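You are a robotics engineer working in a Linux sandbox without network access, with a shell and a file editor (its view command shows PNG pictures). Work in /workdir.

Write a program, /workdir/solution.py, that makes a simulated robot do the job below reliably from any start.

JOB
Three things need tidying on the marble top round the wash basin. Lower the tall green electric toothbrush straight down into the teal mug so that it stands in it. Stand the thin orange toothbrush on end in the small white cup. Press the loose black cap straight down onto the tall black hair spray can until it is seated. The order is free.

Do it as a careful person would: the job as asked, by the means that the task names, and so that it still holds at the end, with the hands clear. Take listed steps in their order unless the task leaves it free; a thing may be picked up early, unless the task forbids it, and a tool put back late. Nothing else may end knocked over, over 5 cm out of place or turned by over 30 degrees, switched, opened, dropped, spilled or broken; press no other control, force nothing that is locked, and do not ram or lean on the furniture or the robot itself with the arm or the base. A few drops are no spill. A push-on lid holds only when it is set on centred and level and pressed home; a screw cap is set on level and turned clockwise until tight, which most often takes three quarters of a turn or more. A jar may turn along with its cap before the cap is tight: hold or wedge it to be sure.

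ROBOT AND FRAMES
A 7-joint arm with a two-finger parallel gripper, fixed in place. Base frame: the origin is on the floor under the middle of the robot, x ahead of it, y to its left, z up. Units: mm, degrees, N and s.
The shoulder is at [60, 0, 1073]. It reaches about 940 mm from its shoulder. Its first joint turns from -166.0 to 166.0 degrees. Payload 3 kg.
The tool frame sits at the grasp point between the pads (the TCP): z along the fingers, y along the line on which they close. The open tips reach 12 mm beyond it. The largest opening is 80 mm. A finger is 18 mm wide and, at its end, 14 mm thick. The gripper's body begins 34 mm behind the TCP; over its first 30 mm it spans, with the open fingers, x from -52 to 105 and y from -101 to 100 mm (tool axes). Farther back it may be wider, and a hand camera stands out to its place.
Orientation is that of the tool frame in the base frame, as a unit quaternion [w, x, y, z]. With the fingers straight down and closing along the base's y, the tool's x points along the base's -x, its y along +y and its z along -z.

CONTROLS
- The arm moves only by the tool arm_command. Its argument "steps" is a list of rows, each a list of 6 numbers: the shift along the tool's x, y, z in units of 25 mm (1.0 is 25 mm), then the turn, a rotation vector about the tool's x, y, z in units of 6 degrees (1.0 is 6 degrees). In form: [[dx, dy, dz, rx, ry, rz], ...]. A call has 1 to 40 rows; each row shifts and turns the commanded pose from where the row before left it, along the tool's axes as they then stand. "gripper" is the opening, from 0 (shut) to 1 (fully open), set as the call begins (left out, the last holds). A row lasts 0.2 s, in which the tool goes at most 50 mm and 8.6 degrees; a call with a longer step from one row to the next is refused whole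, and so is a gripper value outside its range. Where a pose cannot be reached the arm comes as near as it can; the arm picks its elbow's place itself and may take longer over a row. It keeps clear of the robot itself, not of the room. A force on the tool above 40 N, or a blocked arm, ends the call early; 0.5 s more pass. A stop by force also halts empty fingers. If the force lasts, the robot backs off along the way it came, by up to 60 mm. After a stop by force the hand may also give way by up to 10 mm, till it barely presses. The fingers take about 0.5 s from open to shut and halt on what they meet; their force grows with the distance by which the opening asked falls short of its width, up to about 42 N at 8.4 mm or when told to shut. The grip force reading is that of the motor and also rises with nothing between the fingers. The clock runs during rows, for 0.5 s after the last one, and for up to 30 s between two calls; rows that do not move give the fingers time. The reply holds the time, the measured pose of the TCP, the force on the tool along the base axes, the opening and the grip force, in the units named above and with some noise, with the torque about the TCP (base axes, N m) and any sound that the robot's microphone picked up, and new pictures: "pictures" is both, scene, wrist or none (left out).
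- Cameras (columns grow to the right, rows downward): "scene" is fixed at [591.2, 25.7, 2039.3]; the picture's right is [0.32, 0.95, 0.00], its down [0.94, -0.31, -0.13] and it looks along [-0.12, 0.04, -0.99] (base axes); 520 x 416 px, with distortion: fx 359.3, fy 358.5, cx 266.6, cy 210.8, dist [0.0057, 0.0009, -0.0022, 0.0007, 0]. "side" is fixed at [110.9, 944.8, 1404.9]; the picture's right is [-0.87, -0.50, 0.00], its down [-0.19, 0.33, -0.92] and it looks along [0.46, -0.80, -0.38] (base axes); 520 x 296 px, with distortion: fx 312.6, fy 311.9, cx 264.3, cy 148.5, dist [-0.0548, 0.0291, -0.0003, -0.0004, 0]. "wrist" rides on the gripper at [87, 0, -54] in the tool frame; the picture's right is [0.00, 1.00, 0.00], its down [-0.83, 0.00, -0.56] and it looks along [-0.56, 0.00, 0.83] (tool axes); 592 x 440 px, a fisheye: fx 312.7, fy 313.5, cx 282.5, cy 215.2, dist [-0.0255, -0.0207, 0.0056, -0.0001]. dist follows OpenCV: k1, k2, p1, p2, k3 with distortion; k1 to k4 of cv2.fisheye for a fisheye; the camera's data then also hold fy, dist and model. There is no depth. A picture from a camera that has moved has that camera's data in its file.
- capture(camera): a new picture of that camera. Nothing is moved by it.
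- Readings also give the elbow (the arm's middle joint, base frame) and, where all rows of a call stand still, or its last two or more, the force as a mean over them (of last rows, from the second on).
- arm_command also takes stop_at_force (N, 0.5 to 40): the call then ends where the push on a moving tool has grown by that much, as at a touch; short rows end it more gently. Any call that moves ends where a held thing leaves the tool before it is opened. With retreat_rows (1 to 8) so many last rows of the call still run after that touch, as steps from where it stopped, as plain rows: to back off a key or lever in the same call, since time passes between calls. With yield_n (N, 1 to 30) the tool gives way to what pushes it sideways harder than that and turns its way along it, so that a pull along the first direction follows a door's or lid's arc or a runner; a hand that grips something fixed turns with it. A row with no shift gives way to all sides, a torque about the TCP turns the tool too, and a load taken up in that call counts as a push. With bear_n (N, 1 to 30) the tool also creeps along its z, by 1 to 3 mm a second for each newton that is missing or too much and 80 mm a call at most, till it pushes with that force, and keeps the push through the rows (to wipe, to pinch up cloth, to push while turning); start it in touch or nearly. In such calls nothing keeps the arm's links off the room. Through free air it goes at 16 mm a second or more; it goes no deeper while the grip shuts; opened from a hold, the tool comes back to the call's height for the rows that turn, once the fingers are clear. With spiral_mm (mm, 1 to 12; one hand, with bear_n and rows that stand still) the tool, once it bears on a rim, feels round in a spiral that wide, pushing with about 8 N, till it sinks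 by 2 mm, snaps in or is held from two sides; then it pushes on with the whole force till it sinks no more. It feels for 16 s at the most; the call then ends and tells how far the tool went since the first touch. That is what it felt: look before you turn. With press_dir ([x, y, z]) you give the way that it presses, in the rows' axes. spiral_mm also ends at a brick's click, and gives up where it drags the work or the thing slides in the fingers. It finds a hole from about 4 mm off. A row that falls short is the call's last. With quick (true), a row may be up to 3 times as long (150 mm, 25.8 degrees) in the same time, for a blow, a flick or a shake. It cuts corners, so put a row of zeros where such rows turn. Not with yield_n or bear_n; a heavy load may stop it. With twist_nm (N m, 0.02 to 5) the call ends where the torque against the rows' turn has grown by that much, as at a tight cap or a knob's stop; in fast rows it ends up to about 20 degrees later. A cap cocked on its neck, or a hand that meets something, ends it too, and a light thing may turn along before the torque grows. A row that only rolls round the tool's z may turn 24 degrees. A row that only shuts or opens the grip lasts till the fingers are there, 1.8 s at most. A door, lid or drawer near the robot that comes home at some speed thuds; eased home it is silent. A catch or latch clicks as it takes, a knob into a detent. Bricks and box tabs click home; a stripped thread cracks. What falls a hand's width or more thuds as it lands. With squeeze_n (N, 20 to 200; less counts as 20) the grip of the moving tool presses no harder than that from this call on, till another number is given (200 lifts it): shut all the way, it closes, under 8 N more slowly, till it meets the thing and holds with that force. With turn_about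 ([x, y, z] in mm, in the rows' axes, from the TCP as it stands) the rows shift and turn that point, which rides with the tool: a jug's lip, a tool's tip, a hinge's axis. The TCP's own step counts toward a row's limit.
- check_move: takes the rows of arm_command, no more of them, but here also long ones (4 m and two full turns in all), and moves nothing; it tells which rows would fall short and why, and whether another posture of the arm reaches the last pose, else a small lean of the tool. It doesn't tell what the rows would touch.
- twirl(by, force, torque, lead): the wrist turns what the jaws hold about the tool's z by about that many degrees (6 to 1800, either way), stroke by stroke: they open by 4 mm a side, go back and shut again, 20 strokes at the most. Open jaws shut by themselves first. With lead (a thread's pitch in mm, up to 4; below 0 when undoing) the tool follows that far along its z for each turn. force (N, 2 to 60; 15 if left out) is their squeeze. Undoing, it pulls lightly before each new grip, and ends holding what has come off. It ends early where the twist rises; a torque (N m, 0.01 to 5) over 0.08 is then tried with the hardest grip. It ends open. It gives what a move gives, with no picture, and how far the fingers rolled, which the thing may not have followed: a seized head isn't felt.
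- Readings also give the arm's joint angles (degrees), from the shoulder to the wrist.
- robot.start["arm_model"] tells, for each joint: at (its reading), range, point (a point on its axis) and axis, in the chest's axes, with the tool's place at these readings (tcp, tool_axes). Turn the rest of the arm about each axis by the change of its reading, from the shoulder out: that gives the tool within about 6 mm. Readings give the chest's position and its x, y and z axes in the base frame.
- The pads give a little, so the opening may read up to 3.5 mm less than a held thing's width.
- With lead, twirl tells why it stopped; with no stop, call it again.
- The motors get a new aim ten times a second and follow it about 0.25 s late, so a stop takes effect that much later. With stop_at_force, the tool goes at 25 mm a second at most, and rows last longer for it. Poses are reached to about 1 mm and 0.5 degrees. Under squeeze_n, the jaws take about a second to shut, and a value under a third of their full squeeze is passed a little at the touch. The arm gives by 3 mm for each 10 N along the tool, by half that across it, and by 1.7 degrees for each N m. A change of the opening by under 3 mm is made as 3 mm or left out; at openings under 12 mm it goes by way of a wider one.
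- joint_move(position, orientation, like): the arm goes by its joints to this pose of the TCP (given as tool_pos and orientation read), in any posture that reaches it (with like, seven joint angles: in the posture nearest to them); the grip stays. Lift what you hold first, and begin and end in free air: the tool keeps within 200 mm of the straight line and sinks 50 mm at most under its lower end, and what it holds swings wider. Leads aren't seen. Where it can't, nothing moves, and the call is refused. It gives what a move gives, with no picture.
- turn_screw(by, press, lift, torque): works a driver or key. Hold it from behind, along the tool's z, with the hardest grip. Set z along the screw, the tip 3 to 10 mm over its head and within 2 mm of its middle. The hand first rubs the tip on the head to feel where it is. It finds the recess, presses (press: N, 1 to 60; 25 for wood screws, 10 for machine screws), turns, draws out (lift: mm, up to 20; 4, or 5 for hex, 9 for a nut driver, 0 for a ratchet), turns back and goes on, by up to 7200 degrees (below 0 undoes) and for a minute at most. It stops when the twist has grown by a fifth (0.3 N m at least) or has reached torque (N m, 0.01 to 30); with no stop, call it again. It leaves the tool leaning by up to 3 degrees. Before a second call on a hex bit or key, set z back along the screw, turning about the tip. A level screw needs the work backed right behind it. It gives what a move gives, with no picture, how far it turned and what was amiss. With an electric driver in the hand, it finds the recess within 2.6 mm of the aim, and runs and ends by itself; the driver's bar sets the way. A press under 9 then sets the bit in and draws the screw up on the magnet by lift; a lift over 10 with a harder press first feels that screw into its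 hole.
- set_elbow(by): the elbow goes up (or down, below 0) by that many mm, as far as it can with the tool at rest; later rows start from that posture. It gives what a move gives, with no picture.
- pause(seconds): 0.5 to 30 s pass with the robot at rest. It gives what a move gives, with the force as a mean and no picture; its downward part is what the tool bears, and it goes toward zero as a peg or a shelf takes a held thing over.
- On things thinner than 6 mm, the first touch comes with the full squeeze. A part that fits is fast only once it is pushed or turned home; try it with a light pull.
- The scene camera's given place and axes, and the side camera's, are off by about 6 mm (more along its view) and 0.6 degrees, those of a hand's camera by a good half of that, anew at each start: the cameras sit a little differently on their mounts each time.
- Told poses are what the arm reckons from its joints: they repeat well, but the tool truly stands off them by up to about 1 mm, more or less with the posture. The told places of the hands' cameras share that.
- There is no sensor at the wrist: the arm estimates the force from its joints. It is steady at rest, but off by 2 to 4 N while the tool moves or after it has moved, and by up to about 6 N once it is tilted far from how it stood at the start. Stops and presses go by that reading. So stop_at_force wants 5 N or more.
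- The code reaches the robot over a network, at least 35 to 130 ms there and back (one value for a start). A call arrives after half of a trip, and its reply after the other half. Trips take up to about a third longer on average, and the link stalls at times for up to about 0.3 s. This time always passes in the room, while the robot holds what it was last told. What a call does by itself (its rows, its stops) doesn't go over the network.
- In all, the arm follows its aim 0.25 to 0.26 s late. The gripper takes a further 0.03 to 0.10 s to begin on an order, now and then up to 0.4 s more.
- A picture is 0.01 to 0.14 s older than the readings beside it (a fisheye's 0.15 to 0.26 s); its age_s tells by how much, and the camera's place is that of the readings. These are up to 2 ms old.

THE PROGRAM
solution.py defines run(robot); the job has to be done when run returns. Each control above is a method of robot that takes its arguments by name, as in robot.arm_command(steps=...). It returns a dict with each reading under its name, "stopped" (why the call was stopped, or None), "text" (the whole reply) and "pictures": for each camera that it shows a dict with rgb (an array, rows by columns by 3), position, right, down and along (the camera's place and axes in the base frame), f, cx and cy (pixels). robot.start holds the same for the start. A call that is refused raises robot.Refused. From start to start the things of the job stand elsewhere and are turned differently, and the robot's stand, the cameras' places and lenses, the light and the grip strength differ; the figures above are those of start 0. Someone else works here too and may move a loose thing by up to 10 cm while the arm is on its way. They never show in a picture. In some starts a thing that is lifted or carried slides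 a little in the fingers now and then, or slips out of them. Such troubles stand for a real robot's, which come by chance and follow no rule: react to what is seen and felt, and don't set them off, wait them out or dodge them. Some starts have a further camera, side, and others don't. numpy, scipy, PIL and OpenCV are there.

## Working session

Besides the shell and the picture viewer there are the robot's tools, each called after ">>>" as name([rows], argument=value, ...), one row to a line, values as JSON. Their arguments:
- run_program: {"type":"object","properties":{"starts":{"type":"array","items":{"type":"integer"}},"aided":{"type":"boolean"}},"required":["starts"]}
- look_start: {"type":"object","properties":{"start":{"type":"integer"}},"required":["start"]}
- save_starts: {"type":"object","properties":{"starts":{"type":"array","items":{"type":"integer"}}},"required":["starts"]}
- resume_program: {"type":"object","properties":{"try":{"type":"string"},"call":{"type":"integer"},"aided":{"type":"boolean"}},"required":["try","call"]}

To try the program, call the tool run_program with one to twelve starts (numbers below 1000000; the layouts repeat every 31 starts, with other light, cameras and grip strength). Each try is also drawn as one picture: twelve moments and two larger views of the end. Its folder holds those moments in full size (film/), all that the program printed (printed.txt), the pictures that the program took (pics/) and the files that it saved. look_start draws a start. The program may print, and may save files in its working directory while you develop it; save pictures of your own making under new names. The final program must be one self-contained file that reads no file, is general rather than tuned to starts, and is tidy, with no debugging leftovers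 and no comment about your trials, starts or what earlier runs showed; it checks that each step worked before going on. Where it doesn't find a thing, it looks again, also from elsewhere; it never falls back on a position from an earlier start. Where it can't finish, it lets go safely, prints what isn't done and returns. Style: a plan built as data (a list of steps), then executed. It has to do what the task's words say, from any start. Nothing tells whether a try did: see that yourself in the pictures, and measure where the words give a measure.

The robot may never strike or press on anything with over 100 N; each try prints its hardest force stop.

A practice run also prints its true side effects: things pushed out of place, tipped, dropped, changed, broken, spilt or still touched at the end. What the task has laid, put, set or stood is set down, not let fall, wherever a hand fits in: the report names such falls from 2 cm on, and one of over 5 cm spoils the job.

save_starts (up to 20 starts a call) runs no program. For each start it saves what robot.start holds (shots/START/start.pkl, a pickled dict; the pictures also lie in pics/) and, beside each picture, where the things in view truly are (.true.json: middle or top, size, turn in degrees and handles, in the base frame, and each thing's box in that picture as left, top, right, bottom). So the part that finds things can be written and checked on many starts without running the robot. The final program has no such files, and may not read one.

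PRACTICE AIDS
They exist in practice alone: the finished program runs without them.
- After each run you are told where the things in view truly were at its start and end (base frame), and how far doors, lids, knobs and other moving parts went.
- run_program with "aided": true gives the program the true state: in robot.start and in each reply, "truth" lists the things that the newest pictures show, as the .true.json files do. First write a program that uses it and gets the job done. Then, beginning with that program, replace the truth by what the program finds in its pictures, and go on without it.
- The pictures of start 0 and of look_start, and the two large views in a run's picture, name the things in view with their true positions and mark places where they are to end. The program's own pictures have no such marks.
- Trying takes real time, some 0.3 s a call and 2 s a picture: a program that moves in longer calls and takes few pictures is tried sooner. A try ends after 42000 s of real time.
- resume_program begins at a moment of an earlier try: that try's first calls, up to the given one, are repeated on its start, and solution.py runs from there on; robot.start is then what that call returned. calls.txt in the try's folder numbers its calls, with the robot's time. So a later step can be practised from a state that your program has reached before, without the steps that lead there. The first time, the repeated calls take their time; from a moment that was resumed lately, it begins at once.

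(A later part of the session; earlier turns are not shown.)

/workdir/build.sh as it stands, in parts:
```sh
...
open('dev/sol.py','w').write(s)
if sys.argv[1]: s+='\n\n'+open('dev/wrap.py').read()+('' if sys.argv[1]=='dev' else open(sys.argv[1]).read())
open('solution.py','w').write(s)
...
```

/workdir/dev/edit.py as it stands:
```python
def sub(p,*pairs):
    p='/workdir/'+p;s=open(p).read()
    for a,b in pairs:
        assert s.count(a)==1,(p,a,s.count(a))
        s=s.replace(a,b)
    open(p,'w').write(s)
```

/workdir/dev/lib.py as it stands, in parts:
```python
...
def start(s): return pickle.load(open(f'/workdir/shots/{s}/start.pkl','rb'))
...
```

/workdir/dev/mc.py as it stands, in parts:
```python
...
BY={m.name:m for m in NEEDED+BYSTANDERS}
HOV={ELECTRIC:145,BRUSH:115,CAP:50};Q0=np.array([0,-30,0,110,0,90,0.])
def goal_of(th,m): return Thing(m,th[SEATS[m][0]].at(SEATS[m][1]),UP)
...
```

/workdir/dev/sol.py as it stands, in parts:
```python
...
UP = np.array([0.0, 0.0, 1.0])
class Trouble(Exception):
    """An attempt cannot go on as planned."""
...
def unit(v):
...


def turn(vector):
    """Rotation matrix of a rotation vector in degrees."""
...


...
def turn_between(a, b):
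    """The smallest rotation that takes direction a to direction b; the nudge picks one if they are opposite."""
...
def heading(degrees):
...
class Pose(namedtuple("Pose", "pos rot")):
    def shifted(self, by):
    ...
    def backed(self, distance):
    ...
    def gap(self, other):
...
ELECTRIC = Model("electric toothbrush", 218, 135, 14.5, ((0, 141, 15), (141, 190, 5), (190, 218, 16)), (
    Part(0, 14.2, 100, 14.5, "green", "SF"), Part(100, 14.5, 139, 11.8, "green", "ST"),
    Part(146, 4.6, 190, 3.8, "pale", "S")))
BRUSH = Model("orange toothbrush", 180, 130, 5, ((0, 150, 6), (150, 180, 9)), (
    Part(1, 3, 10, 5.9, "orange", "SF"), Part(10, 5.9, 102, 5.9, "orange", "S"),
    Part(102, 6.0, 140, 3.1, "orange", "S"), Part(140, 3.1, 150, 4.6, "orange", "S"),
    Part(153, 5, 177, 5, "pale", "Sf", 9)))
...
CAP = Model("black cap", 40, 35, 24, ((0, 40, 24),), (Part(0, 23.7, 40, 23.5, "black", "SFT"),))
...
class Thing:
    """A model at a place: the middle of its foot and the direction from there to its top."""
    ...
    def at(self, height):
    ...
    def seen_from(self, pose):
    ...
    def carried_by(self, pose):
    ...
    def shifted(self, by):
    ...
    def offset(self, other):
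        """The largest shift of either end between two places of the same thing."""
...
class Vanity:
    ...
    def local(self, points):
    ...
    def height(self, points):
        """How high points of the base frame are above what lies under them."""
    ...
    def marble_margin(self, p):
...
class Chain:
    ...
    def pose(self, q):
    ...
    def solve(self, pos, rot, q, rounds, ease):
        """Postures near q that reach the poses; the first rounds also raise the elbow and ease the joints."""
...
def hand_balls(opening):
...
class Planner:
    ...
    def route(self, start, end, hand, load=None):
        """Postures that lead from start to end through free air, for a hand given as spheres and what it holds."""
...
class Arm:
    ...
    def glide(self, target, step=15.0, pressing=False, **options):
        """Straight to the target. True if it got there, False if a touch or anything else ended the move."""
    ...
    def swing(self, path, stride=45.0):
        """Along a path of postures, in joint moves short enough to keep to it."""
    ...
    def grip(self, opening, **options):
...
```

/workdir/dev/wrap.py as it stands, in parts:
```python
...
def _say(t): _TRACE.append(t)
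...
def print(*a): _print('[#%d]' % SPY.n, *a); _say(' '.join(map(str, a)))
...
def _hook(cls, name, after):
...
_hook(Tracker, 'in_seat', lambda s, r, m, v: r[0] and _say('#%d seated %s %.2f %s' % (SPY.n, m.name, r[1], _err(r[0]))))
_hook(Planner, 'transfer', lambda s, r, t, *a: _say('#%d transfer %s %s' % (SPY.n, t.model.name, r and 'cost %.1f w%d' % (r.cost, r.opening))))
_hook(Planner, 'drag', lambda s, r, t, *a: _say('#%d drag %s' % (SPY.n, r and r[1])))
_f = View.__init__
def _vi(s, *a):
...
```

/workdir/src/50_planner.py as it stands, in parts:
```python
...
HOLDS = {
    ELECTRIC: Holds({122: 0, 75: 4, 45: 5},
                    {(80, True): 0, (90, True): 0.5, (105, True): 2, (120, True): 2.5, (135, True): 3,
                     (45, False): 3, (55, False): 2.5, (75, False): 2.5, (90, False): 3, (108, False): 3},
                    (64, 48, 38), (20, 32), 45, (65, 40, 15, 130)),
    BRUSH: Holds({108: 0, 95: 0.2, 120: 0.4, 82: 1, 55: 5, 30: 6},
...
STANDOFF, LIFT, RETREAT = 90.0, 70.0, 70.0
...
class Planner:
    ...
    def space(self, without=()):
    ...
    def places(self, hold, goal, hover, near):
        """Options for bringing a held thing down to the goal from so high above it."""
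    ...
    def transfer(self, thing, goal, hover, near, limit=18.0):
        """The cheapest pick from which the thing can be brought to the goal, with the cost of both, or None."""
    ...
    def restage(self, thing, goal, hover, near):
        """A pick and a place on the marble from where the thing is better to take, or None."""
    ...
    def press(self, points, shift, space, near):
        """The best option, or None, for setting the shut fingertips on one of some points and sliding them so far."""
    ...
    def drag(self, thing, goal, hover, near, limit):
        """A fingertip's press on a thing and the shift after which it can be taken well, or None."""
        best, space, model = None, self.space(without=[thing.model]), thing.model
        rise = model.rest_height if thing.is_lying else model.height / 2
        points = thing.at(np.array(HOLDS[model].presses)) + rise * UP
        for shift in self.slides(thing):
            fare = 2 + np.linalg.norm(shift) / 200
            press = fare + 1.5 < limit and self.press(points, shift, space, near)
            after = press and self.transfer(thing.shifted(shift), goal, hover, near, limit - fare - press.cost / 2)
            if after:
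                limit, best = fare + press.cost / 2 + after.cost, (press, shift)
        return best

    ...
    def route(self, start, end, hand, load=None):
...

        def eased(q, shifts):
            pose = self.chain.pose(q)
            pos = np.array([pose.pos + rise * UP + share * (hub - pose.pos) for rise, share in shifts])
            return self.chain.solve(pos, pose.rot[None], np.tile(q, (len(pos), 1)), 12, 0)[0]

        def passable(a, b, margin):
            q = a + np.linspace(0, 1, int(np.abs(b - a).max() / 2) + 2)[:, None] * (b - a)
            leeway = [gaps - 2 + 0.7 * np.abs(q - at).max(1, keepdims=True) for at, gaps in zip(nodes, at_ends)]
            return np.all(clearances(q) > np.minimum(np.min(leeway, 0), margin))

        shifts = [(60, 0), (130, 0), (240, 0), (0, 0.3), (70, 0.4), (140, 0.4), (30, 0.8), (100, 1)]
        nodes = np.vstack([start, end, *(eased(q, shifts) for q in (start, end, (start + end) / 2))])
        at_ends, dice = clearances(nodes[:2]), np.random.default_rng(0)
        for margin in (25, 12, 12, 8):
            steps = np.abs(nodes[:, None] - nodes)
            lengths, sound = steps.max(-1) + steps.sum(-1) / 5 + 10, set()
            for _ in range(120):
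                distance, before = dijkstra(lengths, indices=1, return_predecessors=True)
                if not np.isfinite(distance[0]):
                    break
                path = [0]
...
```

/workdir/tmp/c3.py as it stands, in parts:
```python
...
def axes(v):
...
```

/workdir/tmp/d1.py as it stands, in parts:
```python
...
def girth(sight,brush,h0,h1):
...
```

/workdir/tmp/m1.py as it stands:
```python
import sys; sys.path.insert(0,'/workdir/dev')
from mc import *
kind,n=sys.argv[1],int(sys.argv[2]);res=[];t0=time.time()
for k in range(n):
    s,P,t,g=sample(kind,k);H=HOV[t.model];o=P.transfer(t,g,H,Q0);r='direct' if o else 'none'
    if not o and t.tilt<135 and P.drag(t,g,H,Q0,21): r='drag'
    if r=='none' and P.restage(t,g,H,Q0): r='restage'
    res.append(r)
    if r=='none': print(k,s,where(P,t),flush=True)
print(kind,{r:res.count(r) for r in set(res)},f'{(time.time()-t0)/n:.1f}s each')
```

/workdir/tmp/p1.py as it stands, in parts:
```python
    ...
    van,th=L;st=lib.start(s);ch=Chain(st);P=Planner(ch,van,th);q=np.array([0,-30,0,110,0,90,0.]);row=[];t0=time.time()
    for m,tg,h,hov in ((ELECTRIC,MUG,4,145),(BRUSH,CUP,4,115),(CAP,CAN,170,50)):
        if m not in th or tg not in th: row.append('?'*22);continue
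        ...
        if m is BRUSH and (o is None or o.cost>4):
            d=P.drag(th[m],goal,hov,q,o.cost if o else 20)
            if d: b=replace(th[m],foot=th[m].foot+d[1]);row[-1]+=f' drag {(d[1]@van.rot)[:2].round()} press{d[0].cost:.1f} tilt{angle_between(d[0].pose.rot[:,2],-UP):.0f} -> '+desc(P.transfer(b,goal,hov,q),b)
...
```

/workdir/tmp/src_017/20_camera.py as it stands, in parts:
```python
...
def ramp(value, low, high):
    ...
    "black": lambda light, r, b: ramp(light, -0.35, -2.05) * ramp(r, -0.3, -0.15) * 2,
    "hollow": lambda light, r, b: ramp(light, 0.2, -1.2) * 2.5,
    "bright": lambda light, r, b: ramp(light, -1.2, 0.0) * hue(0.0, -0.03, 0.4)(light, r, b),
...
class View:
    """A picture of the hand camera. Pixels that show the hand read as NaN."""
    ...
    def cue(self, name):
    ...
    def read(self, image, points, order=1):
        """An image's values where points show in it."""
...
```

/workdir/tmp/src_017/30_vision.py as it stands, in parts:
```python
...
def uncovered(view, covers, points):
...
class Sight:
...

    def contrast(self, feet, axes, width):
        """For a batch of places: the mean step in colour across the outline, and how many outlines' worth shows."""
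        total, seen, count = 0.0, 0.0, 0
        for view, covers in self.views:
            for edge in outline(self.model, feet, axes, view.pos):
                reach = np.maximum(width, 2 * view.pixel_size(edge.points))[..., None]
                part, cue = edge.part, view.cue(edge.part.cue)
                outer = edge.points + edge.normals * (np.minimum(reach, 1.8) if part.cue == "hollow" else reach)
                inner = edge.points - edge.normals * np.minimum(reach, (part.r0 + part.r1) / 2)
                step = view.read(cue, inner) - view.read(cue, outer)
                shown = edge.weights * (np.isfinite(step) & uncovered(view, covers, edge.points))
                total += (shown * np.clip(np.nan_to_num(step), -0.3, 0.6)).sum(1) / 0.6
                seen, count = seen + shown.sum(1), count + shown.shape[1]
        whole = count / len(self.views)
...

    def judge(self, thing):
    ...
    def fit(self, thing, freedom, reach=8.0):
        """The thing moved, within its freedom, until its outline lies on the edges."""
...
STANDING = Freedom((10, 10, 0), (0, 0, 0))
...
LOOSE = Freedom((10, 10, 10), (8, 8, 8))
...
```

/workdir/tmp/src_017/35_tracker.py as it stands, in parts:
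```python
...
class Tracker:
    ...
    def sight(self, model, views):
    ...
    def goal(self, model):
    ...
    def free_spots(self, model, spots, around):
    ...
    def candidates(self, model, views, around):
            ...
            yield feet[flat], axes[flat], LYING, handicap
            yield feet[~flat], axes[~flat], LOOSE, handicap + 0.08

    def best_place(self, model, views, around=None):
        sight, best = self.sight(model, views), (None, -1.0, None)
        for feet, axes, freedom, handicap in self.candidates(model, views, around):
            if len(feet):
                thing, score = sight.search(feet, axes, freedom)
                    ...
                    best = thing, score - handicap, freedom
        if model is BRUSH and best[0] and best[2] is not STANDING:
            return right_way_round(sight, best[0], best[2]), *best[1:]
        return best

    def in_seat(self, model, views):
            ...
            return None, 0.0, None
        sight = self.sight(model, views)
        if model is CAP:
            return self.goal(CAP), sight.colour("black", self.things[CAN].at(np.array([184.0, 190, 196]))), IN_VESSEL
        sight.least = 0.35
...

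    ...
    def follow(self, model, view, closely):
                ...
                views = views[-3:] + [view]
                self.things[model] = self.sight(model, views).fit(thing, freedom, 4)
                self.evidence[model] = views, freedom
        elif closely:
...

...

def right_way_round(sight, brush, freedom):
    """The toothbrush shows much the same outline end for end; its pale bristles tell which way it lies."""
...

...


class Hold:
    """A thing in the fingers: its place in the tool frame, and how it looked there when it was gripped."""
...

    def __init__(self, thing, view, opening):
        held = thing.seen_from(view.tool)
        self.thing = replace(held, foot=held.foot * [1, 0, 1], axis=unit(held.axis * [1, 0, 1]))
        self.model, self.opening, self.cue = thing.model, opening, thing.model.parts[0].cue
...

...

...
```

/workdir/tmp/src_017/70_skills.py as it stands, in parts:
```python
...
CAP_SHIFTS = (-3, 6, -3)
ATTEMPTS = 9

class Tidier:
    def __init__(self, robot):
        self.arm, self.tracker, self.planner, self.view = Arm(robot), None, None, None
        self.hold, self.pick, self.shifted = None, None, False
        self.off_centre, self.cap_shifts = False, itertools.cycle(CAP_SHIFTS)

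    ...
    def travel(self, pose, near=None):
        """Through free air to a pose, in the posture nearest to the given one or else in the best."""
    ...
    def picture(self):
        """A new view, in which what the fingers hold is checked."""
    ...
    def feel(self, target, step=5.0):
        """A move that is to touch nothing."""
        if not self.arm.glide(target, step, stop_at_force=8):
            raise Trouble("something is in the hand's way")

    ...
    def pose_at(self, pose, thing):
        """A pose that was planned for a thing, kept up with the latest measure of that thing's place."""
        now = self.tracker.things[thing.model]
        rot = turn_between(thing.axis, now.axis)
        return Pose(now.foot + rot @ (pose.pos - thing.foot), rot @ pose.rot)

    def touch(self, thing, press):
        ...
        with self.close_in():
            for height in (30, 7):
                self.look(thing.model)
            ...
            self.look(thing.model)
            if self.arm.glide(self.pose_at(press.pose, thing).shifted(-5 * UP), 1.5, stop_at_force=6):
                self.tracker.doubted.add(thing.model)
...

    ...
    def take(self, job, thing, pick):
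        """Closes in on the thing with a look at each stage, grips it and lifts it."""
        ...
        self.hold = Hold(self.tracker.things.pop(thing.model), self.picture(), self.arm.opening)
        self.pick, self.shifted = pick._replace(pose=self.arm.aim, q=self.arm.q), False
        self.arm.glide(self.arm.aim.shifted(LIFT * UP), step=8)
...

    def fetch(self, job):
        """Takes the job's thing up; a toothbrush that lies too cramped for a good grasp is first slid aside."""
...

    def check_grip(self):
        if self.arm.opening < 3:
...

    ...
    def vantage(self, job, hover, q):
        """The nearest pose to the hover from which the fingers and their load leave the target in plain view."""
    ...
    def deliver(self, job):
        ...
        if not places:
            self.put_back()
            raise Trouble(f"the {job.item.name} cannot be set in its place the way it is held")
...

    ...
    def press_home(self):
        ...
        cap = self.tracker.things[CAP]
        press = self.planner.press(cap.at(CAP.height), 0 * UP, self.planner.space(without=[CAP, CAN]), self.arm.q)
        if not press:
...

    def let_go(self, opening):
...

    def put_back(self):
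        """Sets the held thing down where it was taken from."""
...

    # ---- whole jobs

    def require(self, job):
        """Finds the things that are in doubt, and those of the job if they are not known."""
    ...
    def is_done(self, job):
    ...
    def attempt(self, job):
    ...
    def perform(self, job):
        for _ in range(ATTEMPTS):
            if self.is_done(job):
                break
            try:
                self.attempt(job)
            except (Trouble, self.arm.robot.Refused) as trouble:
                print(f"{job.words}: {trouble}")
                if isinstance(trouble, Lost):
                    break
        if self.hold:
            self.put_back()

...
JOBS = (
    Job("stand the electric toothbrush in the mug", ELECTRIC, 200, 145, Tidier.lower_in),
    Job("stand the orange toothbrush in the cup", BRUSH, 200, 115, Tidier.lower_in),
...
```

```bash
cd /workdir; export OMP_NUM_THREADS=1 OPENBLAS_NUM_THREADS=1; python3 - <<'E'
import sys,re; sys.path.insert(0,'dev')
from edit import sub
sub('src/20_camera.py',('''    "hollow": lambda''','''    "light": lambda light, r, b: light,
    "hollow": lambda'''))
sub('src/30_vision.py',('''    def contrast(self, feet, axes, width):''','''    def girth(self, thing, h0, h1):
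        """For each view, how wide the thing's colour shows between two heights; NaN where these are hidden."""
        line, widths = thing.at(np.linspace(h0, h1, 8)), []
        for view, covers in self.views:
            across = unit(np.cross(thing.axis, line - view.pos))[:, None] * np.arange(-11, 12)[:, None]
            width = view.read(view.cue(self.model.parts[0].cue), line[:, None] + across).sum(1)
            shown = np.isfinite(width) & uncovered(view, covers, line)
            widths.append(width[shown].mean() if shown.sum() > 3 else np.nan)
        return np.array(widths)

    def contrast(self, feet, axes, width):'''))
s=open('src/35_tracker.py').read()
a=s.index('def right_way_round');b=s.index('class Hold')
s=s[:a]+'''def brush_merit(sight, brush):
    """The toothbrush is broad at the handle and narrow at the neck."""
    taper = np.clip(sight.girth(brush, 20, 60) - sight.girth(brush, 124, 148), -4, 4)
    return sight.judge(brush)[0] + 0.08 * np.nansum(taper) / max(np.isfinite(taper).sum(), 1)


def cap_merit(sight, cap):
    """The cap's open end is far darker than its shut one."""
    merit, disc = 0.0, 12 * heading(np.arange(0, 360, 30.0)) @ turn_between(UP, cap.axis).T
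    for view, covers in sight.views:
        facing = unit(view.pos - cap.at(CAP.height / 2)) @ cap.axis
        end = cap.at(CAP.height * (facing > 0)) + disc
        light = view.read(view.cue("light"), end)[uncovered(view, covers, end)]
        if np.isfinite(light).sum() > 6:
            merit += np.sign(facing) * ramp(abs(facing), 0.15, 0.5) * np.clip(np.nanmedian(light) + 2.15, -0.5, 0.5)
    return merit


def right_way_round(sight, thing, freedom):
    """Toothbrush and cap show much the same outline end for end."""
    if thing.model is CAP:
        return thing if cap_merit(sight, thing) >= 0 else Thing(CAP, thing.at(CAP.height), -thing.axis)
    if thing.model is BRUSH and thing.is_lying:
        turned = [sight.fit(Thing(BRUSH, thing.at(length), -thing.axis), freedom) for length in (145, 160, 180, 200)]
        return max([thing] + turned, key=lambda brush: brush_merit(sight, brush))
    return thing


'''+s[b:]
open('src/35_tracker.py','w').write(s)
sub('src/35_tracker.py',
('''        if model is BRUSH and best[0] and best[2] is not STANDING:
            return right_way_round(sight, best[0], best[2]), *best[1:]
        return best
''','''        thing, score, freedom = best
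        return thing and right_way_round(sight, thing, freedom), score, freedom
'''),
('''            yield feet[~flat], axes[~flat], LOOSE, handicap + 0.08
''','''            yield feet[~flat], axes[~flat], LOOSE, handicap + 0.08
        if model is CAP:
            spots = self.free_spots(model, self.vanity.spots(6, basin_too=True), around)
            spots = spots[self.vanity.marble_margin(self.vanity.local(spots)) < 20]
            yield spots - np.outer(self.vanity.height(spots), UP), np.tile(UP, (len(spots), 1)), LOOSE, 0.15
'''),
('''                self.things[model] = self.sight(model, views).fit(thing, freedom, 4)
''','''                sight = self.sight(model, views)
                self.things[model] = right_way_round(sight, sight.fit(thing, freedom, 4), freedom)
'''),
('''        held = thing.seen_from(view.tool)
''','''        held = thing.seen_from(view.tool)
'''))
sub('src/50_planner.py',
('(20, 32), 45,','(20, 32), 65,'),
('''        best, space, model = None, self.space(without=[thing.model]), thing.model
        rise = model.rest_height if thing.is_lying else model.height / 2
''','''        best, space, model = None, self.space(without=[thing.model]), thing.model
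        if not thing.is_lying and (model is not CAP or thing.tilt > 90):
            return None
        rise = model.rest_height if thing.is_lying else model.height / 2
'''),
('''            return self.chain.solve(pos, pose.rot[None], np.tile(q, (len(pos), 1)), 12, 0)[0]
''','''            return self.chain.solve(pos, pose.rot[None], np.tile(q, (len(pos), 1)), 12 + ease, ease)[0]
'''),
('def eased(q, shifts):','def raised(q, ease):'),
('''        nodes = np.vstack([start, end, *(eased(q, shifts) for q in (start, end, (start + end) / 2))])
''','''        nodes = np.vstack([raised(q, ease) for q in (start, end, (start + end) / 2) for ease in (0, 12)])
        nodes = np.vstack([start, end, nodes[np.abs(nodes[:, 2]) < max(abs(start[2]), abs(end[2]), 90) + 15]])
'''))
s=open('src/70_skills.py').read()
a=s.index('    def fetch(');b=s.index('    def check_grip')
s=s[:a]+'''    def move(self, job, thing, pick, rest):
        """Takes a thing up and sets it down elsewhere on the marble."""
        self.take(job, thing, pick)
        self.rest = next(iter(self.planner.places(self.hold.thing, rest, LIFT, self.arm.q)), self.rest)
        self.put_down()

    def fetch(self, job):
        """Takes the job's thing up; one that is badly placed for that is first slid aside or set down elsewhere."""
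        for changes_left in (3, 2, 1, 0):
            self.require(job)
            thing = self.tracker.things[job.item]
            task = thing, self.tracker.goal(job.item), job.hover, self.arm.q
            pick, slide, detour = self.planner.transfer(*task), None, None
            if changes_left and job.item is CAP and self.tracker.evidence[CAP][1] is LOOSE:
                # Only on the level is the cap's place known well enough for it to meet the can.
                detour = self.planner.restage(*task)
            if changes_left and not detour and (not pick or job.item is BRUSH and pick.cost > 3.5):
                slide = self.planner.drag(*task, pick.cost + changes_left - 2 if pick else 21)
            if changes_left and not (detour or slide or pick):
                detour = self.planner.restage(*task)
            if detour:
                self.move(job, thing, *detour)
            elif slide:
                self.drag(thing, *slide)
            elif pick:
                return self.take(job, thing, pick)
        self.tracker.doubted.add(job.item)
        raise Trouble(f"there is no room to grasp the {job.item.name}")

'''+s[b:]
a=s.index('    def put_back(');b=s.index('    # ---- whole jobs')
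s=s[:a]+'''    def put_down(self):
        """Sets the held thing down by touch: where it was taken from, unless another place has been chosen."""
        model, rest, sag = self.hold.model, self.rest, 0.0
        if self.shifted and model is ELECTRIC:
            sag = HOLDS[model].sag
            self.arm.glide(self.arm.aim.shifted(sag * UP), step=8)
        self.travel(rest.pose.shifted((LIFT + sag) * UP), rest.q)
        self.arm.glide(rest.pose.shifted((20 + sag) * UP), 5, stop_at_force=6)
        if not self.arm.stopped:
            self.arm.glide(rest.pose.shifted(-10 * UP), 2.5, stop_at_force=6)
        slide = self.arm.pose.pos[2] - rest.pose.pos[2]
        if model is ELECTRIC and slide > 45:
            # Its bristles may rest on a finger: the loosened fingers go down the neck before they part.
            self.arm.grip(14)
            self.arm.glide(self.arm.aim.shifted((35 - slide) * UP), 2.5, stop_at_force=6)
        self.let_go(rest.opening)

'''+s[b:]
s=s.replace('self.put_back()','self.put_down()').replace('self.hold, self.pick, self.shifted =','self.hold, self.rest, self.shifted =')
s=s.replace('self.pick, self.shifted = pick._replace','self.rest, self.shifted = pick._replace')
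open('src/70_skills.py','w').write(s)
sub('src/70_skills.py',
('ATTEMPTS = 9','ATTEMPTS, REPEATS = 12, 3'),
('''        if not self.arm.glide(target, step, stop_at_force=8):
''','''        if not self.arm.glide(target, step, stop_at_force=8) and self.arm.pose.gap(target)[0] > 3.5:
'''),
('''        now = self.tracker.things[thing.model]
''','''        now = self.tracker.things[thing.model]
        if now.offset(thing) > 25:
            raise Trouble(f"the {thing.model.name} lies otherwise than it seemed")
'''),
('for height in (30, 7):','for height in (35, 13):'),
('self.pose_at(press.pose, thing).shifted(-5 * UP), 1.5','self.pose_at(press.pose, thing).shifted(-7 * UP), 1.5'),
('self.planner.press(cap.at(CAP.height), 0 * UP','self.planner.press([cap.at(CAP.height)], 0 * UP'),
('''        for _ in range(ATTEMPTS):
            if self.is_done(job):
                break
            try:
                self.attempt(job)
            except (Trouble, self.arm.robot.Refused) as trouble:
                print(f"{job.words}: {trouble}")
                if isinstance(trouble, Lost):
                    break
''','''        troubles = []
        for _ in range(ATTEMPTS):
            if self.is_done(job):
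                break
            try:
                self.attempt(job)
            except (Trouble, self.arm.robot.Refused) as trouble:
                print(f"{job.words}: {trouble}")
                troubles.append(str(trouble))
                if isinstance(trouble, Lost) or troubles[-REPEATS:] == REPEATS * troubles[-1:]:
                    break
'''),
('ELECTRIC, 200, 145,','ELECTRIC, 200, 165,'))
sub('dev/wrap.py',("_f = View.__init__","_hook(Planner, 'restage', lambda s, r, t, *a: _say('#%d restage %s' % (SPY.n, r and (s.vanity.local(r[1].foot).round(), r[1].axis.round(1)))))\n_f = View.__init__"),
("_hook(Planner, 'transfer', lambda s, r, t, *a: _say(","_hook(Planner, 'transfer', lambda s, r, t, *a: len(a) == 3 and t is s.things.get(t.model) and a[1] != LIFT and _say("))
E
sed -i 's/HOV={ELECTRIC:145/HOV={ELECTRIC:165/' dev/mc.py; sed -i 's/(ELECTRIC,MUG,4,145)/(ELECTRIC,MUG,4,165)/; s/o.cost if o else 20/o.cost+1 if o else 21/' tmp/p1.py
./build.sh dev; timeout 500 python3 tmp/p1.py
```

```text
 0 s122 t 80A w64 c 1.8 | s 95 t 80A w32 c 2.6 | s 25 t 22B w78 c 1.0 1s
 1 s122 t 80A w64 c 1.9 | ---------------------- drag [-91. -13.] press0.3 tilt0 -> s108 t 70A w32 c 2.3 | s 25 t 22B w78 c 1.1 16s
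 2 s122 t 80A w64 c 2.6 | s 95 t 90A w32 c 3.4 | s 25 t 22B w78 c 1.0 1s
 3 s122 t 80A w64 c 1.9 | ---------------------- drag [-104.    0.] press1.4 tilt22 -> s108 t 70A w32 c 1.6 | s 25 t 22B w78 c 1.0 8s
 4 s122 t 80A w64 c 2.0 | s108 t 70A w32 c 2.0 | s 25 t 22B w78 c 1.0 1s
 5 s122 t 80A w64 c 1.7 | ---------------------- drag [-195.    0.] press0.9 tilt22 -> s108 t 70A w32 c 2.4 | s 25 t 22B w78 c 1.0 6s
 6 s122 t 80A w64 c 2.0 | s 95 t 90A w32 c 3.5 | s 25 t 28B w78 c 4.2 2s
 7 s122 t 80A w64 c 1.9 | ---------------------- drag [-64.   9.] press1.5 tilt22 -> s 95 t105A w32 c 9.5 | s 25 t 22B w78 c 1.5 3s
 8 s122 t 80A w64 c 1.6 | ---------------------- drag [-104.   52.] press0.9 tilt22 -> s108 t 80A w32 c 1.7 | s 25 t  0B w78 c 2.8 7s
 9 s122 t 80A w64 c 2.0 | ---------------------- drag [-26. -39.] press0.8 tilt12 -> s108 t 70A w32 c 2.8 | s 25 t 22B w78 c 1.2 11s
10 s122 t 80A w64 c 2.0 | ---------------------- drag [-65. -26.] press1.3 tilt22 -> s108 t 80A w32 c 1.8 | s 25 t 28B w78 c 2.5 9s
11 s122 t 80A w64 c 2.0 | ---------------------- drag [ 13. -26.] press0.6 tilt12 -> s108 t 80A w32 c 2.1 | s 25 t 28B w78 c 4.5 15s
12 s122 t 80A w64 c 2.0 | s 95 t105A w32 c 7.1 drag [-182.   26.] press0.3 tilt0 -> s108 t 70A w32 c 1.9 | s 25 t 22B w78 c 1.2 15s
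13 s122 t 80A w64 c 1.7 | ---------------------- drag [ 26. -52.] press2.4 tilt12 -> s108 t 80A w32 c 2.1 | s 25 t 22B w78 c 0.9 8s
14 s122 t 80A w64 c 2.0 | ---------------------- drag [ 26. -39.] press1.1 tilt22 -> s108 t 80A w32 c 1.7 | s 25 t 22B w78 c 1.8 11s
15 s122 t 80A w64 c 1.8 | ---------------------- drag [-208.   13.] press0.8 tilt0 -> s108 t 70A w32 c 2.3 | s 25 t 28B w78 c 4.0 20s
16 s122 t 80A w64 c 1.9 | ---------------------- drag [-147.   -0.] press1.0 tilt22 -> s108 t 80A w32 c 2.1 | s 25 t 22B w78 c 1.7 8s
17 s122 t 80A w64 c 1.7 | s108 t 70A w32 c 1.8 | s 25 t 22B w78 c 0.9 1s
18 s122 t 80A w64 c 2.0 | s108 t 70A w32 c 1.9 | s 25 t 12B w78 c 1.9 1s
19 s122 t 80A w64 c 2.0 | ---------------------- drag [-234.   26.] press1.3 tilt12 -> s108 t 80A w32 c 2.1 | s 25 t 28B w78 c 4.7 13s
20 s122 t 80A w64 c 1.9 | ---------------------- drag [-39. -13.] press1.6 tilt45 -> s108 t 70A w32 c 1.7 | s 25 t 28B w78 c 4.6 12s
21 s122 t 80A w64 c 1.7 | s 95 t105A w32 c 8.0 drag [-65.  13.] press0.6 tilt12 -> s108 t 80A w32 c 2.0 | s 25 t 22B w78 c 0.9 8s
22 s122 t 80A w64 c 2.0 | s108 t105A w32 c 8.3 drag [-52.   0.] press1.0 tilt22 -> s108 t 80A w32 c 1.6 | s 25 t 22B w78 c 1.1 8s
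23 s122 t 80A w64 c 1.7 | s120 t 70A w32 c 2.3 | s 25 t 22B w78 c 0.7 1s
24 s122 t 80A w64 c 1.7 | s108 t 80A w32 c 2.2 | s 25 t 22B w78 c 0.8 1s
26 s122 t 80A w64 c 1.9 | ---------------------- drag [-91.  39.] press0.9 tilt22 -> s108 t 80A w32 c 1.7 | s 25 t 22B w78 c 1.1 8s
27 s122 t 80A w64 c 1.7 | s 82 t 90A w32 c 7.9 drag [  9. -46.] press1.4 tilt22 -> s108 t 80A w32 c 2.0 | s 25 t 28B w78 c 4.0 11s
```

```bash
cd /workdir; export OMP_NUM_THREADS=1 OPENBLAS_NUM_THREADS=1; python3 - <<'E'
import sys,re; sys.path.insert(0,'dev')
from edit import sub
sub('src/70_skills.py',('''                return self.take(job, thing, pick)
        self.tracker''','''                return self.take(job, thing, pick)
            else:
                break
        self.tracker'''))
E
cat > dev/drop.tpl <<'E'
_WHAT = WHAT
_deliver, _run0 = Tidier.deliver, _run
def _dropper(self, job):
    if job.item is not _WHAT or hasattr(self, 'dropped'): return _deliver(self, job)
    self.dropped = True; arm = self.arm; hold = self.hold.thing
    r = np.random.default_rng(int(abs(self.arm.eye.mount_error).sum() * 1e6) + SALT)
    place = self.planner.places(hold, self.tracker.goal(job.item), job.hover, arm.q)[0]
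    if job.item is CAP:
        for _ in range(60):
            now = hold.carried_by(arm.pose); c = now.at(20) + r.uniform(0, 0.5) * (place.pose.pos - now.at(20)) + r.uniform(0, 60) * UP + heading(r.uniform(0, 360)) * r.uniform(0, 40)
            axis = turn(heading(r.uniform(0, 360)) * r.uniform(35, 125)) @ UP
            try:
                opts = self.planner.places(hold, Thing(CAP, c - 20 * axis, axis), 30, arm.q)
                if opts: self.travel(opts[0].pose, opts[0].q); break
            except Trouble: pass
    else:
        end = self.vantage(job, place.pose.shifted(job.hover * UP), place.q)
        q = arm.chain.solve(end.pos[None], end.rot[None], place.q[None], 20, 0)[0][0]
        path = np.vstack([arm.q, self.planner.route(arm.q, q, hand_balls(arm.opening), hold)])
        u = r.uniform(0, len(path) - 1); k = int(u)
        arm.swing([*path[1:k + 1], path[k] + (u - k) * (path[k + 1] - path[k])])
    print('FORCED DROP at', self.tracker.vanity.local(hold.carried_by(arm.pose).at(job.item.height / 2)).round())
    arm.grip(arm.opening + (25 if job.item is not BRUSH else 14)); arm.glide(arm.aim.backed(15)); arm.grip(0, squeeze_n=job.squeeze)
    self.picture()
    return _deliver(self, job)
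Tidier.deliver = _dropper
JOBS = tuple(j for j in JOBS if j.item is _WHAT or _WHAT is BRUSH and j.item is ELECTRIC)
PLAN = [(Tidier.survey,), *((Tidier.perform, j) for j in JOBS), (Tidier.rise,)]
E
cat > dev/mkdrop.sh <<'E'
#!/bin/bash
cd /workdir; sed "s/= WHAT/= $1/; s/SALT/${2:-0}/" dev/drop.tpl > tmp/drop.py; ./build.sh tmp/drop.py
E
chmod +x dev/mkdrop.sh; dev/mkdrop.sh CAP
```

```text
(no output)
```

>>> run_program(starts=[24,25,26,28,29,0], aided=true)

```text
start 24: the program ran to its end; ended at 184 s after 98 calls; force stops 0; side effects: none; picture: runs/020_start24/film.png
truly, at the start (base frame, mm): electric toothbrush middle [501.0, 554.0, 989.0], turned 49.0 degrees; tooth mug top [680.0, 537.0, 884.0], turned 180.0 degrees; toothbrush middle [464.0, 459.0, 889.0], turned -173.0 degrees; rinsing cup top [580.0, 542.0, 884.0], turned 180.0 degrees; hair spray can middle [663.0, -143.0, 979.0], turned -117.0 degrees; soap dispenser pump middle [739.0, -45.0, 1057.0], slid to -0.0 (shut 0.0, open 14.0); basin tap lever middle [666.0, 145.0, 957.0], turned to -0.0 degrees (shut 0.0, open 28.0); soap dispenser middle [748.0, -50.0, 956.0], turned -120.0 degrees; shower gel flip cap middle [624.0, -288.0, 1068.0], turned to -0.0 degrees (shut 0.0, open 130.0); hair spray can cap middle [580.0, -188.0, 900.0], turned 180.0 degrees; mini rose water bottle cap middle [765.0, -126.0, 957.0], turned -110.0 degrees
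truly, at the end (base frame, mm): electric toothbrush middle [501.0, 554.0, 989.0], turned 49.0 degrees; tooth mug top [680.0, 537.0, 884.0], turned 180.0 degrees; toothbrush middle [464.0, 459.0, 889.0], turned -173.0 degrees; rinsing cup top [580.0, 542.0, 884.0], turned 180.0 degrees; hair spray can middle [661.0, -142.0, 979.0], turned -117.0 degrees; hair spray can cap middle [661.0, -142.0, 1070.0], turned 168.0 degrees; shower gel flip cap middle [624.0, -288.0, 1068.0], turned to -0.0 degrees (shut 0.0, open 130.0); soap dispenser pump middle [739.0, -45.0, 1057.0], slid to -0.0 (shut 0.0, open 14.0); shampoo flip cap middle [728.0, -260.0, 1038.0], turned to -0.0 degrees (shut 0.0, open 130.0); shower gel bottle middle [624.0, -288.0, 970.0], turned -168.0 degrees; soap dispenser middle [748.0, -50.0, 956.0], turned -120.0 degrees; mini rose water bottle cap middle [765.0, -126.0, 957.0], turned -110.0 degrees; shampoo bottle middle [728.0, -260.0, 955.0], turned -160.0 degrees; basin tap lever middle [666.0, 145.0, 957.0], turned to -0.0 degrees (shut 0.0, open 28.0); mini rose water bottle middle [765.0, -126.0, 920.0], turned -110.0 degrees; shower wall-side door middle [560.0, -436.0, 1017.0], turned to 31.0 degrees (shut 0.0, open 36.0)
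truly, parts that move: soap dispenser pump slides from 0 (shut) to 14 (open) mm: -0 at the start, -0 to -0 on the way, -0 at the end; basin tap lever turns from 0 (shut) to 28 (open) degrees: -0 at the start, -0 to -0 on the way, -0 at the end; shower gel flip cap turns from 0 (shut) to 130 (open) degrees: -0 at the start, -0 to -0 on the way, -0 at the end; shampoo flip cap turns from 0 (shut) to 130 (open) degrees: -0 at the start, -0 to -0 on the way, -0 at the end; shower wall-side door turns from 0 (shut) to 36 (open) degrees: 31 at the start, 31 to 31 on the way, 31 at the end; electric toothbrush button slides from 0 (shut) to 2 (open) mm: -0 at the start, -0 to -0 on the way, -0 at the end
[#34] FORCED DROP at [ 116. -322.  163.]
[#38] press the cap onto the spray can: the black cap slipped out of the fingers
[#54] press the cap onto the spray can: the black cap lies otherwise than it seemed
[#98] done: press the cap onto the spray can
cpu 27 s

start 25: the program ran to its end; ended at 134 s after 67 calls; force stops 0; side effects: hair spray/cap tipped; picture: runs/020_start25/film.png
truly, at the start (base frame, mm): electric toothbrush middle [523.0, 529.0, 989.0], turned 102.0 degrees; tooth mug top [730.0, 477.0, 884.0], turned 180.0 degrees; toothbrush middle [630.0, 382.0, 889.0], turned -180.0 degrees; rinsing cup top [630.0, 482.0, 884.0], turned 180.0 degrees; hair spray can middle [742.0, -242.0, 979.0], turned -60.0 degrees
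truly, at the end (base frame, mm): electric toothbrush middle [523.0, 529.0, 989.0], turned 102.0 degrees; tooth mug top [730.0, 477.0, 884.0], turned 180.0 degrees; toothbrush middle [630.0, 382.0, 889.0], turned -180.0 degrees; rinsing cup top [630.0, 482.0, 884.0], turned 180.0 degrees; hair spray can middle [742.0, -242.0, 979.0], turned -60.0 degrees; soap dispenser pump middle [789.0, -105.0, 1057.0], slid to -0.0 (shut 0.0, open 14.0); shower gel flip cap middle [674.0, -348.0, 1068.0], turned to -0.0 degrees (shut 0.0, open 130.0); shampoo flip cap middle [778.0, -320.0, 1038.0], turned to -0.0 degrees (shut 0.0, open 130.0); shower gel bottle middle [674.0, -348.0, 970.0], turned -168.0 degrees; soap dispenser middle [798.0, -110.0, 956.0], turned -120.0 degrees; mini rose water bottle cap middle [815.0, -186.0, 957.0], turned -110.0 degrees; hair spray can cap middle [690.0, -286.0, 903.0], turned -30.0 degrees; shampoo bottle middle [778.0, -320.0, 955.0], turned -160.0 degrees; basin tap lever middle [716.0, 95.0, 957.0], turned to -0.0 degrees (shut 0.0, open 28.0); mini rose water bottle middle [815.0, -186.0, 920.0], turned -110.0 degrees; shower wall-side door middle [610.0, -486.0, 1017.0], turned to 31.0 degrees (shut 0.0, open 36.0)
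truly, parts that move: shower gel flip cap turns from 0 (shut) to 130 (open) degrees: -0 at the start, -0 to -0 on the way, -0 at the end; soap dispenser pump slides from 0 (shut) to 14 (open) mm: -0 at the start, -0 to -0 on the way, -0 at the end; shampoo flip cap turns from 0 (shut) to 130 (open) degrees: -0 at the start, -0 to -0 on the way, -0 at the end; basin tap lever turns from 0 (shut) to 28 (open) degrees: -0 at the start, -0 to -0 on the way, -0 at the end; shower wall-side door turns from 0 (shut) to 36 (open) degrees: 31 at the start, 31 to 31 on the way, 31 at the end; electric toothbrush button slides from 0 (shut) to 2 (open) mm: -0 at the start, -0 to -0 on the way, -0 at the end
[#34] FORCED DROP at [  96. -373.  165.]
[#38] press the cap onto the spray can: the black cap slipped out of the fingers
[#49] press the cap onto the spray can: there is no room to grasp the black cap
[#58] press the cap onto the spray can: there is no room to grasp the black cap
[#67] press the cap onto the spray can: there is no room to grasp the black cap
[#67] NOT done: press the cap onto the spray can
cpu 30 s

start 26: the program ran to its end; ended at 179 s after 99 calls; force stops 0; side effects: hair spray/cap tipped; picture: runs/020_start26/film.png
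truly, at the start (base frame, mm): electric toothbrush middle [470.0, 459.0, 989.0], turned 57.0 degrees; tooth mug top [680.0, 489.0, 884.0], turned 180.0 degrees; toothbrush middle [580.0, 394.0, 889.0], turned 180.0 degrees; rinsing cup top [580.0, 494.0, 884.0], turned 180.0 degrees; hair spray can middle [660.0, -158.0, 979.0], turned -76.0 degrees; basin tap lever middle [666.0, 95.0, 957.0], turned to -0.0 degrees (shut 0.0, open 28.0); soap dispenser pump middle [739.0, -93.0, 1057.0], slid to -0.0 (shut 0.0, open 14.0)
truly, at the end (base frame, mm): electric toothbrush middle [470.0, 459.0, 989.0], turned 57.0 degrees; tooth mug top [680.0, 489.0, 884.0], turned 180.0 degrees; toothbrush middle [580.0, 394.0, 889.0], turned 180.0 degrees; rinsing cup top [580.0, 494.0, 884.0], turned 180.0 degrees; hair spray can middle [660.0, -158.0, 979.0], turned -76.0 degrees; shower gel flip cap middle [624.0, -336.0, 1068.0], turned to -0.0 degrees (shut 0.0, open 130.0); shower gel bottle middle [624.0, -336.0, 970.0], turned -168.0 degrees; soap dispenser pump middle [739.0, -93.0, 1057.0], slid to -0.0 (shut 0.0, open 14.0); hair spray can cap middle [584.0, -173.0, 903.0], turned -62.0 degrees; shampoo flip cap middle [728.0, -308.0, 1038.0], turned to -0.0 degrees (shut 0.0, open 130.0); mini rose water bottle cap middle [765.0, -174.0, 957.0], turned -110.0 degrees; shampoo bottle middle [728.0, -308.0, 955.0], turned -160.0 degrees; soap dispenser middle [748.0, -98.0, 956.0], turned -120.0 degrees; shower wall-side door middle [560.0, -486.0, 1017.0], turned to 31.0 degrees (shut 0.0, open 36.0); mini rose water bottle middle [765.0, -174.0, 920.0], turned -110.0 degrees; basin tap lever middle [666.0, 95.0, 957.0], turned to -0.0 degrees (shut 0.0, open 28.0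)
truly, parts that move: basin tap lever turns from 0 (shut) to 28 (open) degrees: -0 at the start, -0 to -0 on the way, -0 at the end; soap dispenser pump slides from 0 (shut) to 14 (open) mm: -0 at the start, -0 to -0 on the way, -0 at the end; shower gel flip cap turns from 0 (shut) to 130 (open) degrees: -0 at the start, -0 to -0 on the way, -0 at the end; shampoo flip cap turns from 0 (shut) to 130 (open) degrees: -0 at the start, -0 to -0 on the way, -0 at the end; shower wall-side door turns from 0 (shut) to 36 (open) degrees: 31 at the start, 31 to 31 on the way, 31 at the end; electric toothbrush button slides from 0 (shut) to 2 (open) mm: -0 at the start, -0 to -0 on the way, -0 at the end
[#34] FORCED DROP at [  87. -329.  121.]
[#38] press the cap onto the spray can: the black cap slipped out of the fingers
[#57] press the cap onto the spray can: the orange toothbrush is no longer where it was
[#77] press the cap onto the spray can: the orange toothbrush is no longer where it was
[#97] press the cap onto the spray can: the orange toothbrush is no longer where it was
[#99] NOT done: press the cap onto the spray can
cpu 28 s

start 28: the program ran to its end; ended at 181 s after 88 calls; force stops 0; side effects: hair spray/cap tipped; hair spray/cap on the floor; picture: runs/020_start28/film.png
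truly, at the start (base frame, mm): electric toothbrush middle [688.0, 648.0, 989.0], turned -110.0 degrees; tooth mug top [730.0, 576.0, 884.0], turned 180.0 degrees; toothbrush middle [598.0, 497.0, 889.0], turned -9.0 degrees; rinsing cup top [630.0, 581.0, 884.0], turned 180.0 degrees; hair spray can middle [676.0, -53.0, 979.0], turned -82.0 degrees
truly, at the end (base frame, mm): electric toothbrush middle [688.0, 648.0, 989.0], turned -110.0 degrees; tooth mug top [730.0, 576.0, 884.0], turned 180.0 degrees; toothbrush middle [598.0, 497.0, 889.0], turned -9.0 degrees; rinsing cup top [630.0, 581.0, 884.0], turned 180.0 degrees; hair spray can middle [677.0, -54.0, 979.0], turned -79.0 degrees; rinsing cup middle [630.0, 581.0, 915.0], turned 180.0 degrees; basin tap lever middle [716.0, 195.0, 957.0], turned to -0.0 degrees (shut 0.0, open 28.0); electric toothbrush button middle [673.0, 654.0, 980.0], slid to -0.0 (shut 0.0, open 2.0); tooth mug middle [730.0, 576.0, 928.0], turned 180.0 degrees
truly, parts that move: soap dispenser pump slides from 0 (shut) to 14 (open) mm: -0 at the start, -0 to -0 on the way, -0 at the end; shower gel flip cap turns from 0 (shut) to 130 (open) degrees: -0 at the start, -0 to -0 on the way, -0 at the end; shampoo flip cap turns from 0 (shut) to 130 (open) degrees: -0 at the start, -0 to -0 on the way, -0 at the end; basin tap lever turns from 0 (shut) to 28 (open) degrees: -0 at the start, -0 to -0 on the way, -0 at the end; shower wall-side door turns from 0 (shut) to 36 (open) degrees: 31 at the start, 31 to 31 on the way, 31 at the end; electric toothbrush button slides from 0 (shut) to 2 (open) mm: -0 at the start, -0 to -0 on the way, -0 at the end
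[#36] FORCED DROP at [  84. -273.  194.]
[#45] press the cap onto the spray can: the black cap slipped out of the fingers
[#88] press the cap onto the spray can: the black cap is nowhere to be seen
[#88] NOT done: press the cap onto the spray can
cpu 43 s

start 29: the program ran to its end; ended at 162 s after 68 calls; force stops 0; side effects: none; picture: runs/020_start29/film.png
truly, at the start (base frame, mm): electric toothbrush middle [602.0, 611.0, 989.0], turned 106.0 degrees; toothbrush middle [630.0, 428.0, 889.0], turned 180.0 degrees; rinsing cup top [630.0, 527.0, 884.0], turned 180.0 degrees; hair spray can middle [702.0, -128.0, 979.0], turned -78.0 degrees
truly, at the end (base frame, mm): electric toothbrush middle [602.0, 611.0, 989.0], turned 106.0 degrees; tooth mug top [730.0, 522.0, 884.0], turned 180.0 degrees; toothbrush middle [630.0, 428.0, 889.0], turned 180.0 degrees; rinsing cup top [630.0, 527.0, 884.0], turned 180.0 degrees; hair spray can middle [702.0, -128.0, 979.0], turned -78.0 degrees; soap dispenser pump middle [789.0, -60.0, 1057.0], slid to -0.0 (shut 0.0, open 14.0); shower gel flip cap middle [674.0, -303.0, 1068.0], turned to -0.0 degrees (shut 0.0, open 130.0); shampoo flip cap middle [778.0, -275.0, 1038.0], turned to -0.0 degrees (shut 0.0, open 130.0); shower gel bottle middle [674.0, -303.0, 970.0], turned -168.0 degrees; hair spray can cap middle [677.0, -230.0, 900.0], turned -46.0 degrees; soap dispenser middle [798.0, -65.0, 956.0], turned -120.0 degrees; mini rose water bottle cap middle [815.0, -141.0, 957.0], turned -110.0 degrees; shampoo bottle middle [778.0, -275.0, 955.0], turned -160.0 degrees; basin tap lever middle [716.0, 145.0, 957.0], turned to -0.0 degrees (shut 0.0, open 28.0); mini rose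 water bottle middle [815.0, -141.0, 920.0], turned -110.0 degrees; shower wall-side door middle [610.0, -436.0, 1017.0], turned to 31.0 degrees (shut 0.0, open 36.0)
truly, parts that move: shower gel flip cap turns from 0 (shut) to 130 (open) degrees: -0 at the start, -0 to -0 on the way, -0 at the end; soap dispenser pump slides from 0 (shut) to 14 (open) mm: -0 at the start, -0 to -0 on the way, -0 at the end; shampoo flip cap turns from 0 (shut) to 130 (open) degrees: -0 at the start, -0 to -0 on the way, -0 at the end; basin tap lever turns from 0 (shut) to 28 (open) degrees: -0 at the start, -0 to -0 on the way, -0 at the end; shower wall-side door turns from 0 (shut) to 36 (open) degrees: 31 at the start, 31 to 31 on the way, 31 at the end
[#35] FORCED DROP at [  79. -361.  156.]
[#39] press the cap onto the spray can: the black cap slipped out of the fingers
[#50] press the cap onto the spray can: there is no room to grasp the black cap
[#59] press the cap onto the spray can: there is no room to grasp the black cap
[#68] press the cap onto the spray can: there is no room to grasp the black cap
[#68] NOT done: press the cap onto the spray can
cpu 66 s

start 0: the program ran to its end; ended at 134 s after 66 calls; force stops 0; side effects: hair spray/cap tipped; picture: runs/020_start0/film.png
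truly, at the start (base frame, mm): electric toothbrush middle [458.0, 577.0, 989.0], turned 78.0 degrees; toothbrush middle [470.0, 420.0, 889.0], turned -8.0 degrees; rinsing cup top [580.0, 487.0, 884.0], turned 180.0 degrees; hair spray can middle [723.0, -241.0, 979.0], turned 90.0 degrees
truly, at the end (base frame, mm): electric toothbrush middle [458.0, 577.0, 989.0], turned 78.0 degrees; tooth mug top [680.0, 482.0, 884.0], turned 180.0 degrees; toothbrush middle [470.0, 420.0, 889.0], turned -8.0 degrees; rinsing cup top [580.0, 487.0, 884.0], turned 180.0 degrees; hair spray can middle [723.0, -241.0, 979.0], turned 89.0 degrees; shower gel flip cap middle [624.0, -343.0, 1068.0], turned to -0.0 degrees (shut 0.0, open 130.0); soap dispenser pump middle [739.0, -100.0, 1057.0], slid to -0.0 (shut 0.0, open 14.0); shampoo flip cap middle [728.0, -315.0, 1038.0], turned to -0.0 degrees (shut 0.0, open 130.0); shower gel bottle middle [624.0, -343.0, 970.0], turned -168.0 degrees; soap dispenser middle [748.0, -105.0, 956.0], turned -120.0 degrees; mini rose water bottle cap middle [765.0, -181.0, 957.0], turned -110.0 degrees; hair spray can cap middle [680.0, -280.0, 903.0], turned 97.0 degrees; shampoo bottle middle [728.0, -315.0, 955.0], turned -160.0 degrees; basin tap lever middle [666.0, 95.0, 957.0], turned to -0.0 degrees (shut 0.0, open 28.0); mini rose water bottle middle [765.0, -181.0, 920.0], turned -110.0 degrees; shower wall-side door middle [560.0, -486.0, 1017.0], turned to 31.0 degrees (shut 0.0, open 36.0)
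truly, parts that move: shower gel flip cap turns from 0 (shut) to 130 (open) degrees: -0 at the start, -0 to -0 on the way, -0 at the end; soap dispenser pump slides from 0 (shut) to 14 (open) mm: -0 at the start, -0 to -0 on the way, -0 at the end; shampoo flip cap turns from 0 (shut) to 130 (open) degrees: -0 at the start, -0 to -0 on the way, -0 at the end; basin tap lever turns from 0 (shut) to 28 (open) degrees: -0 at the start, -0 to -0 on the way, -0 at the end; shower wall-side door turns from 0 (shut) to 36 (open) degrees: 31 at the start, 31 to 31 on the way, 31 at the end; electric toothbrush button slides from 0 (shut) to 2 (open) mm: -0 at the start, -0 to -0 on the way, -0 at the end
[#34] FORCED DROP at [ 172. -346.  193.]
[#38] press the cap onto the spray can: the black cap slipped out of the fingers
[#48] press the cap onto the spray can: there is no room to grasp the black cap
[#57] press the cap onto the spray can: there is no room to grasp the black cap
[#66] press the cap onto the spray can: there is no room to grasp the black cap
[#66] NOT done: press the cap onto the spray can
cpu 31 s
```

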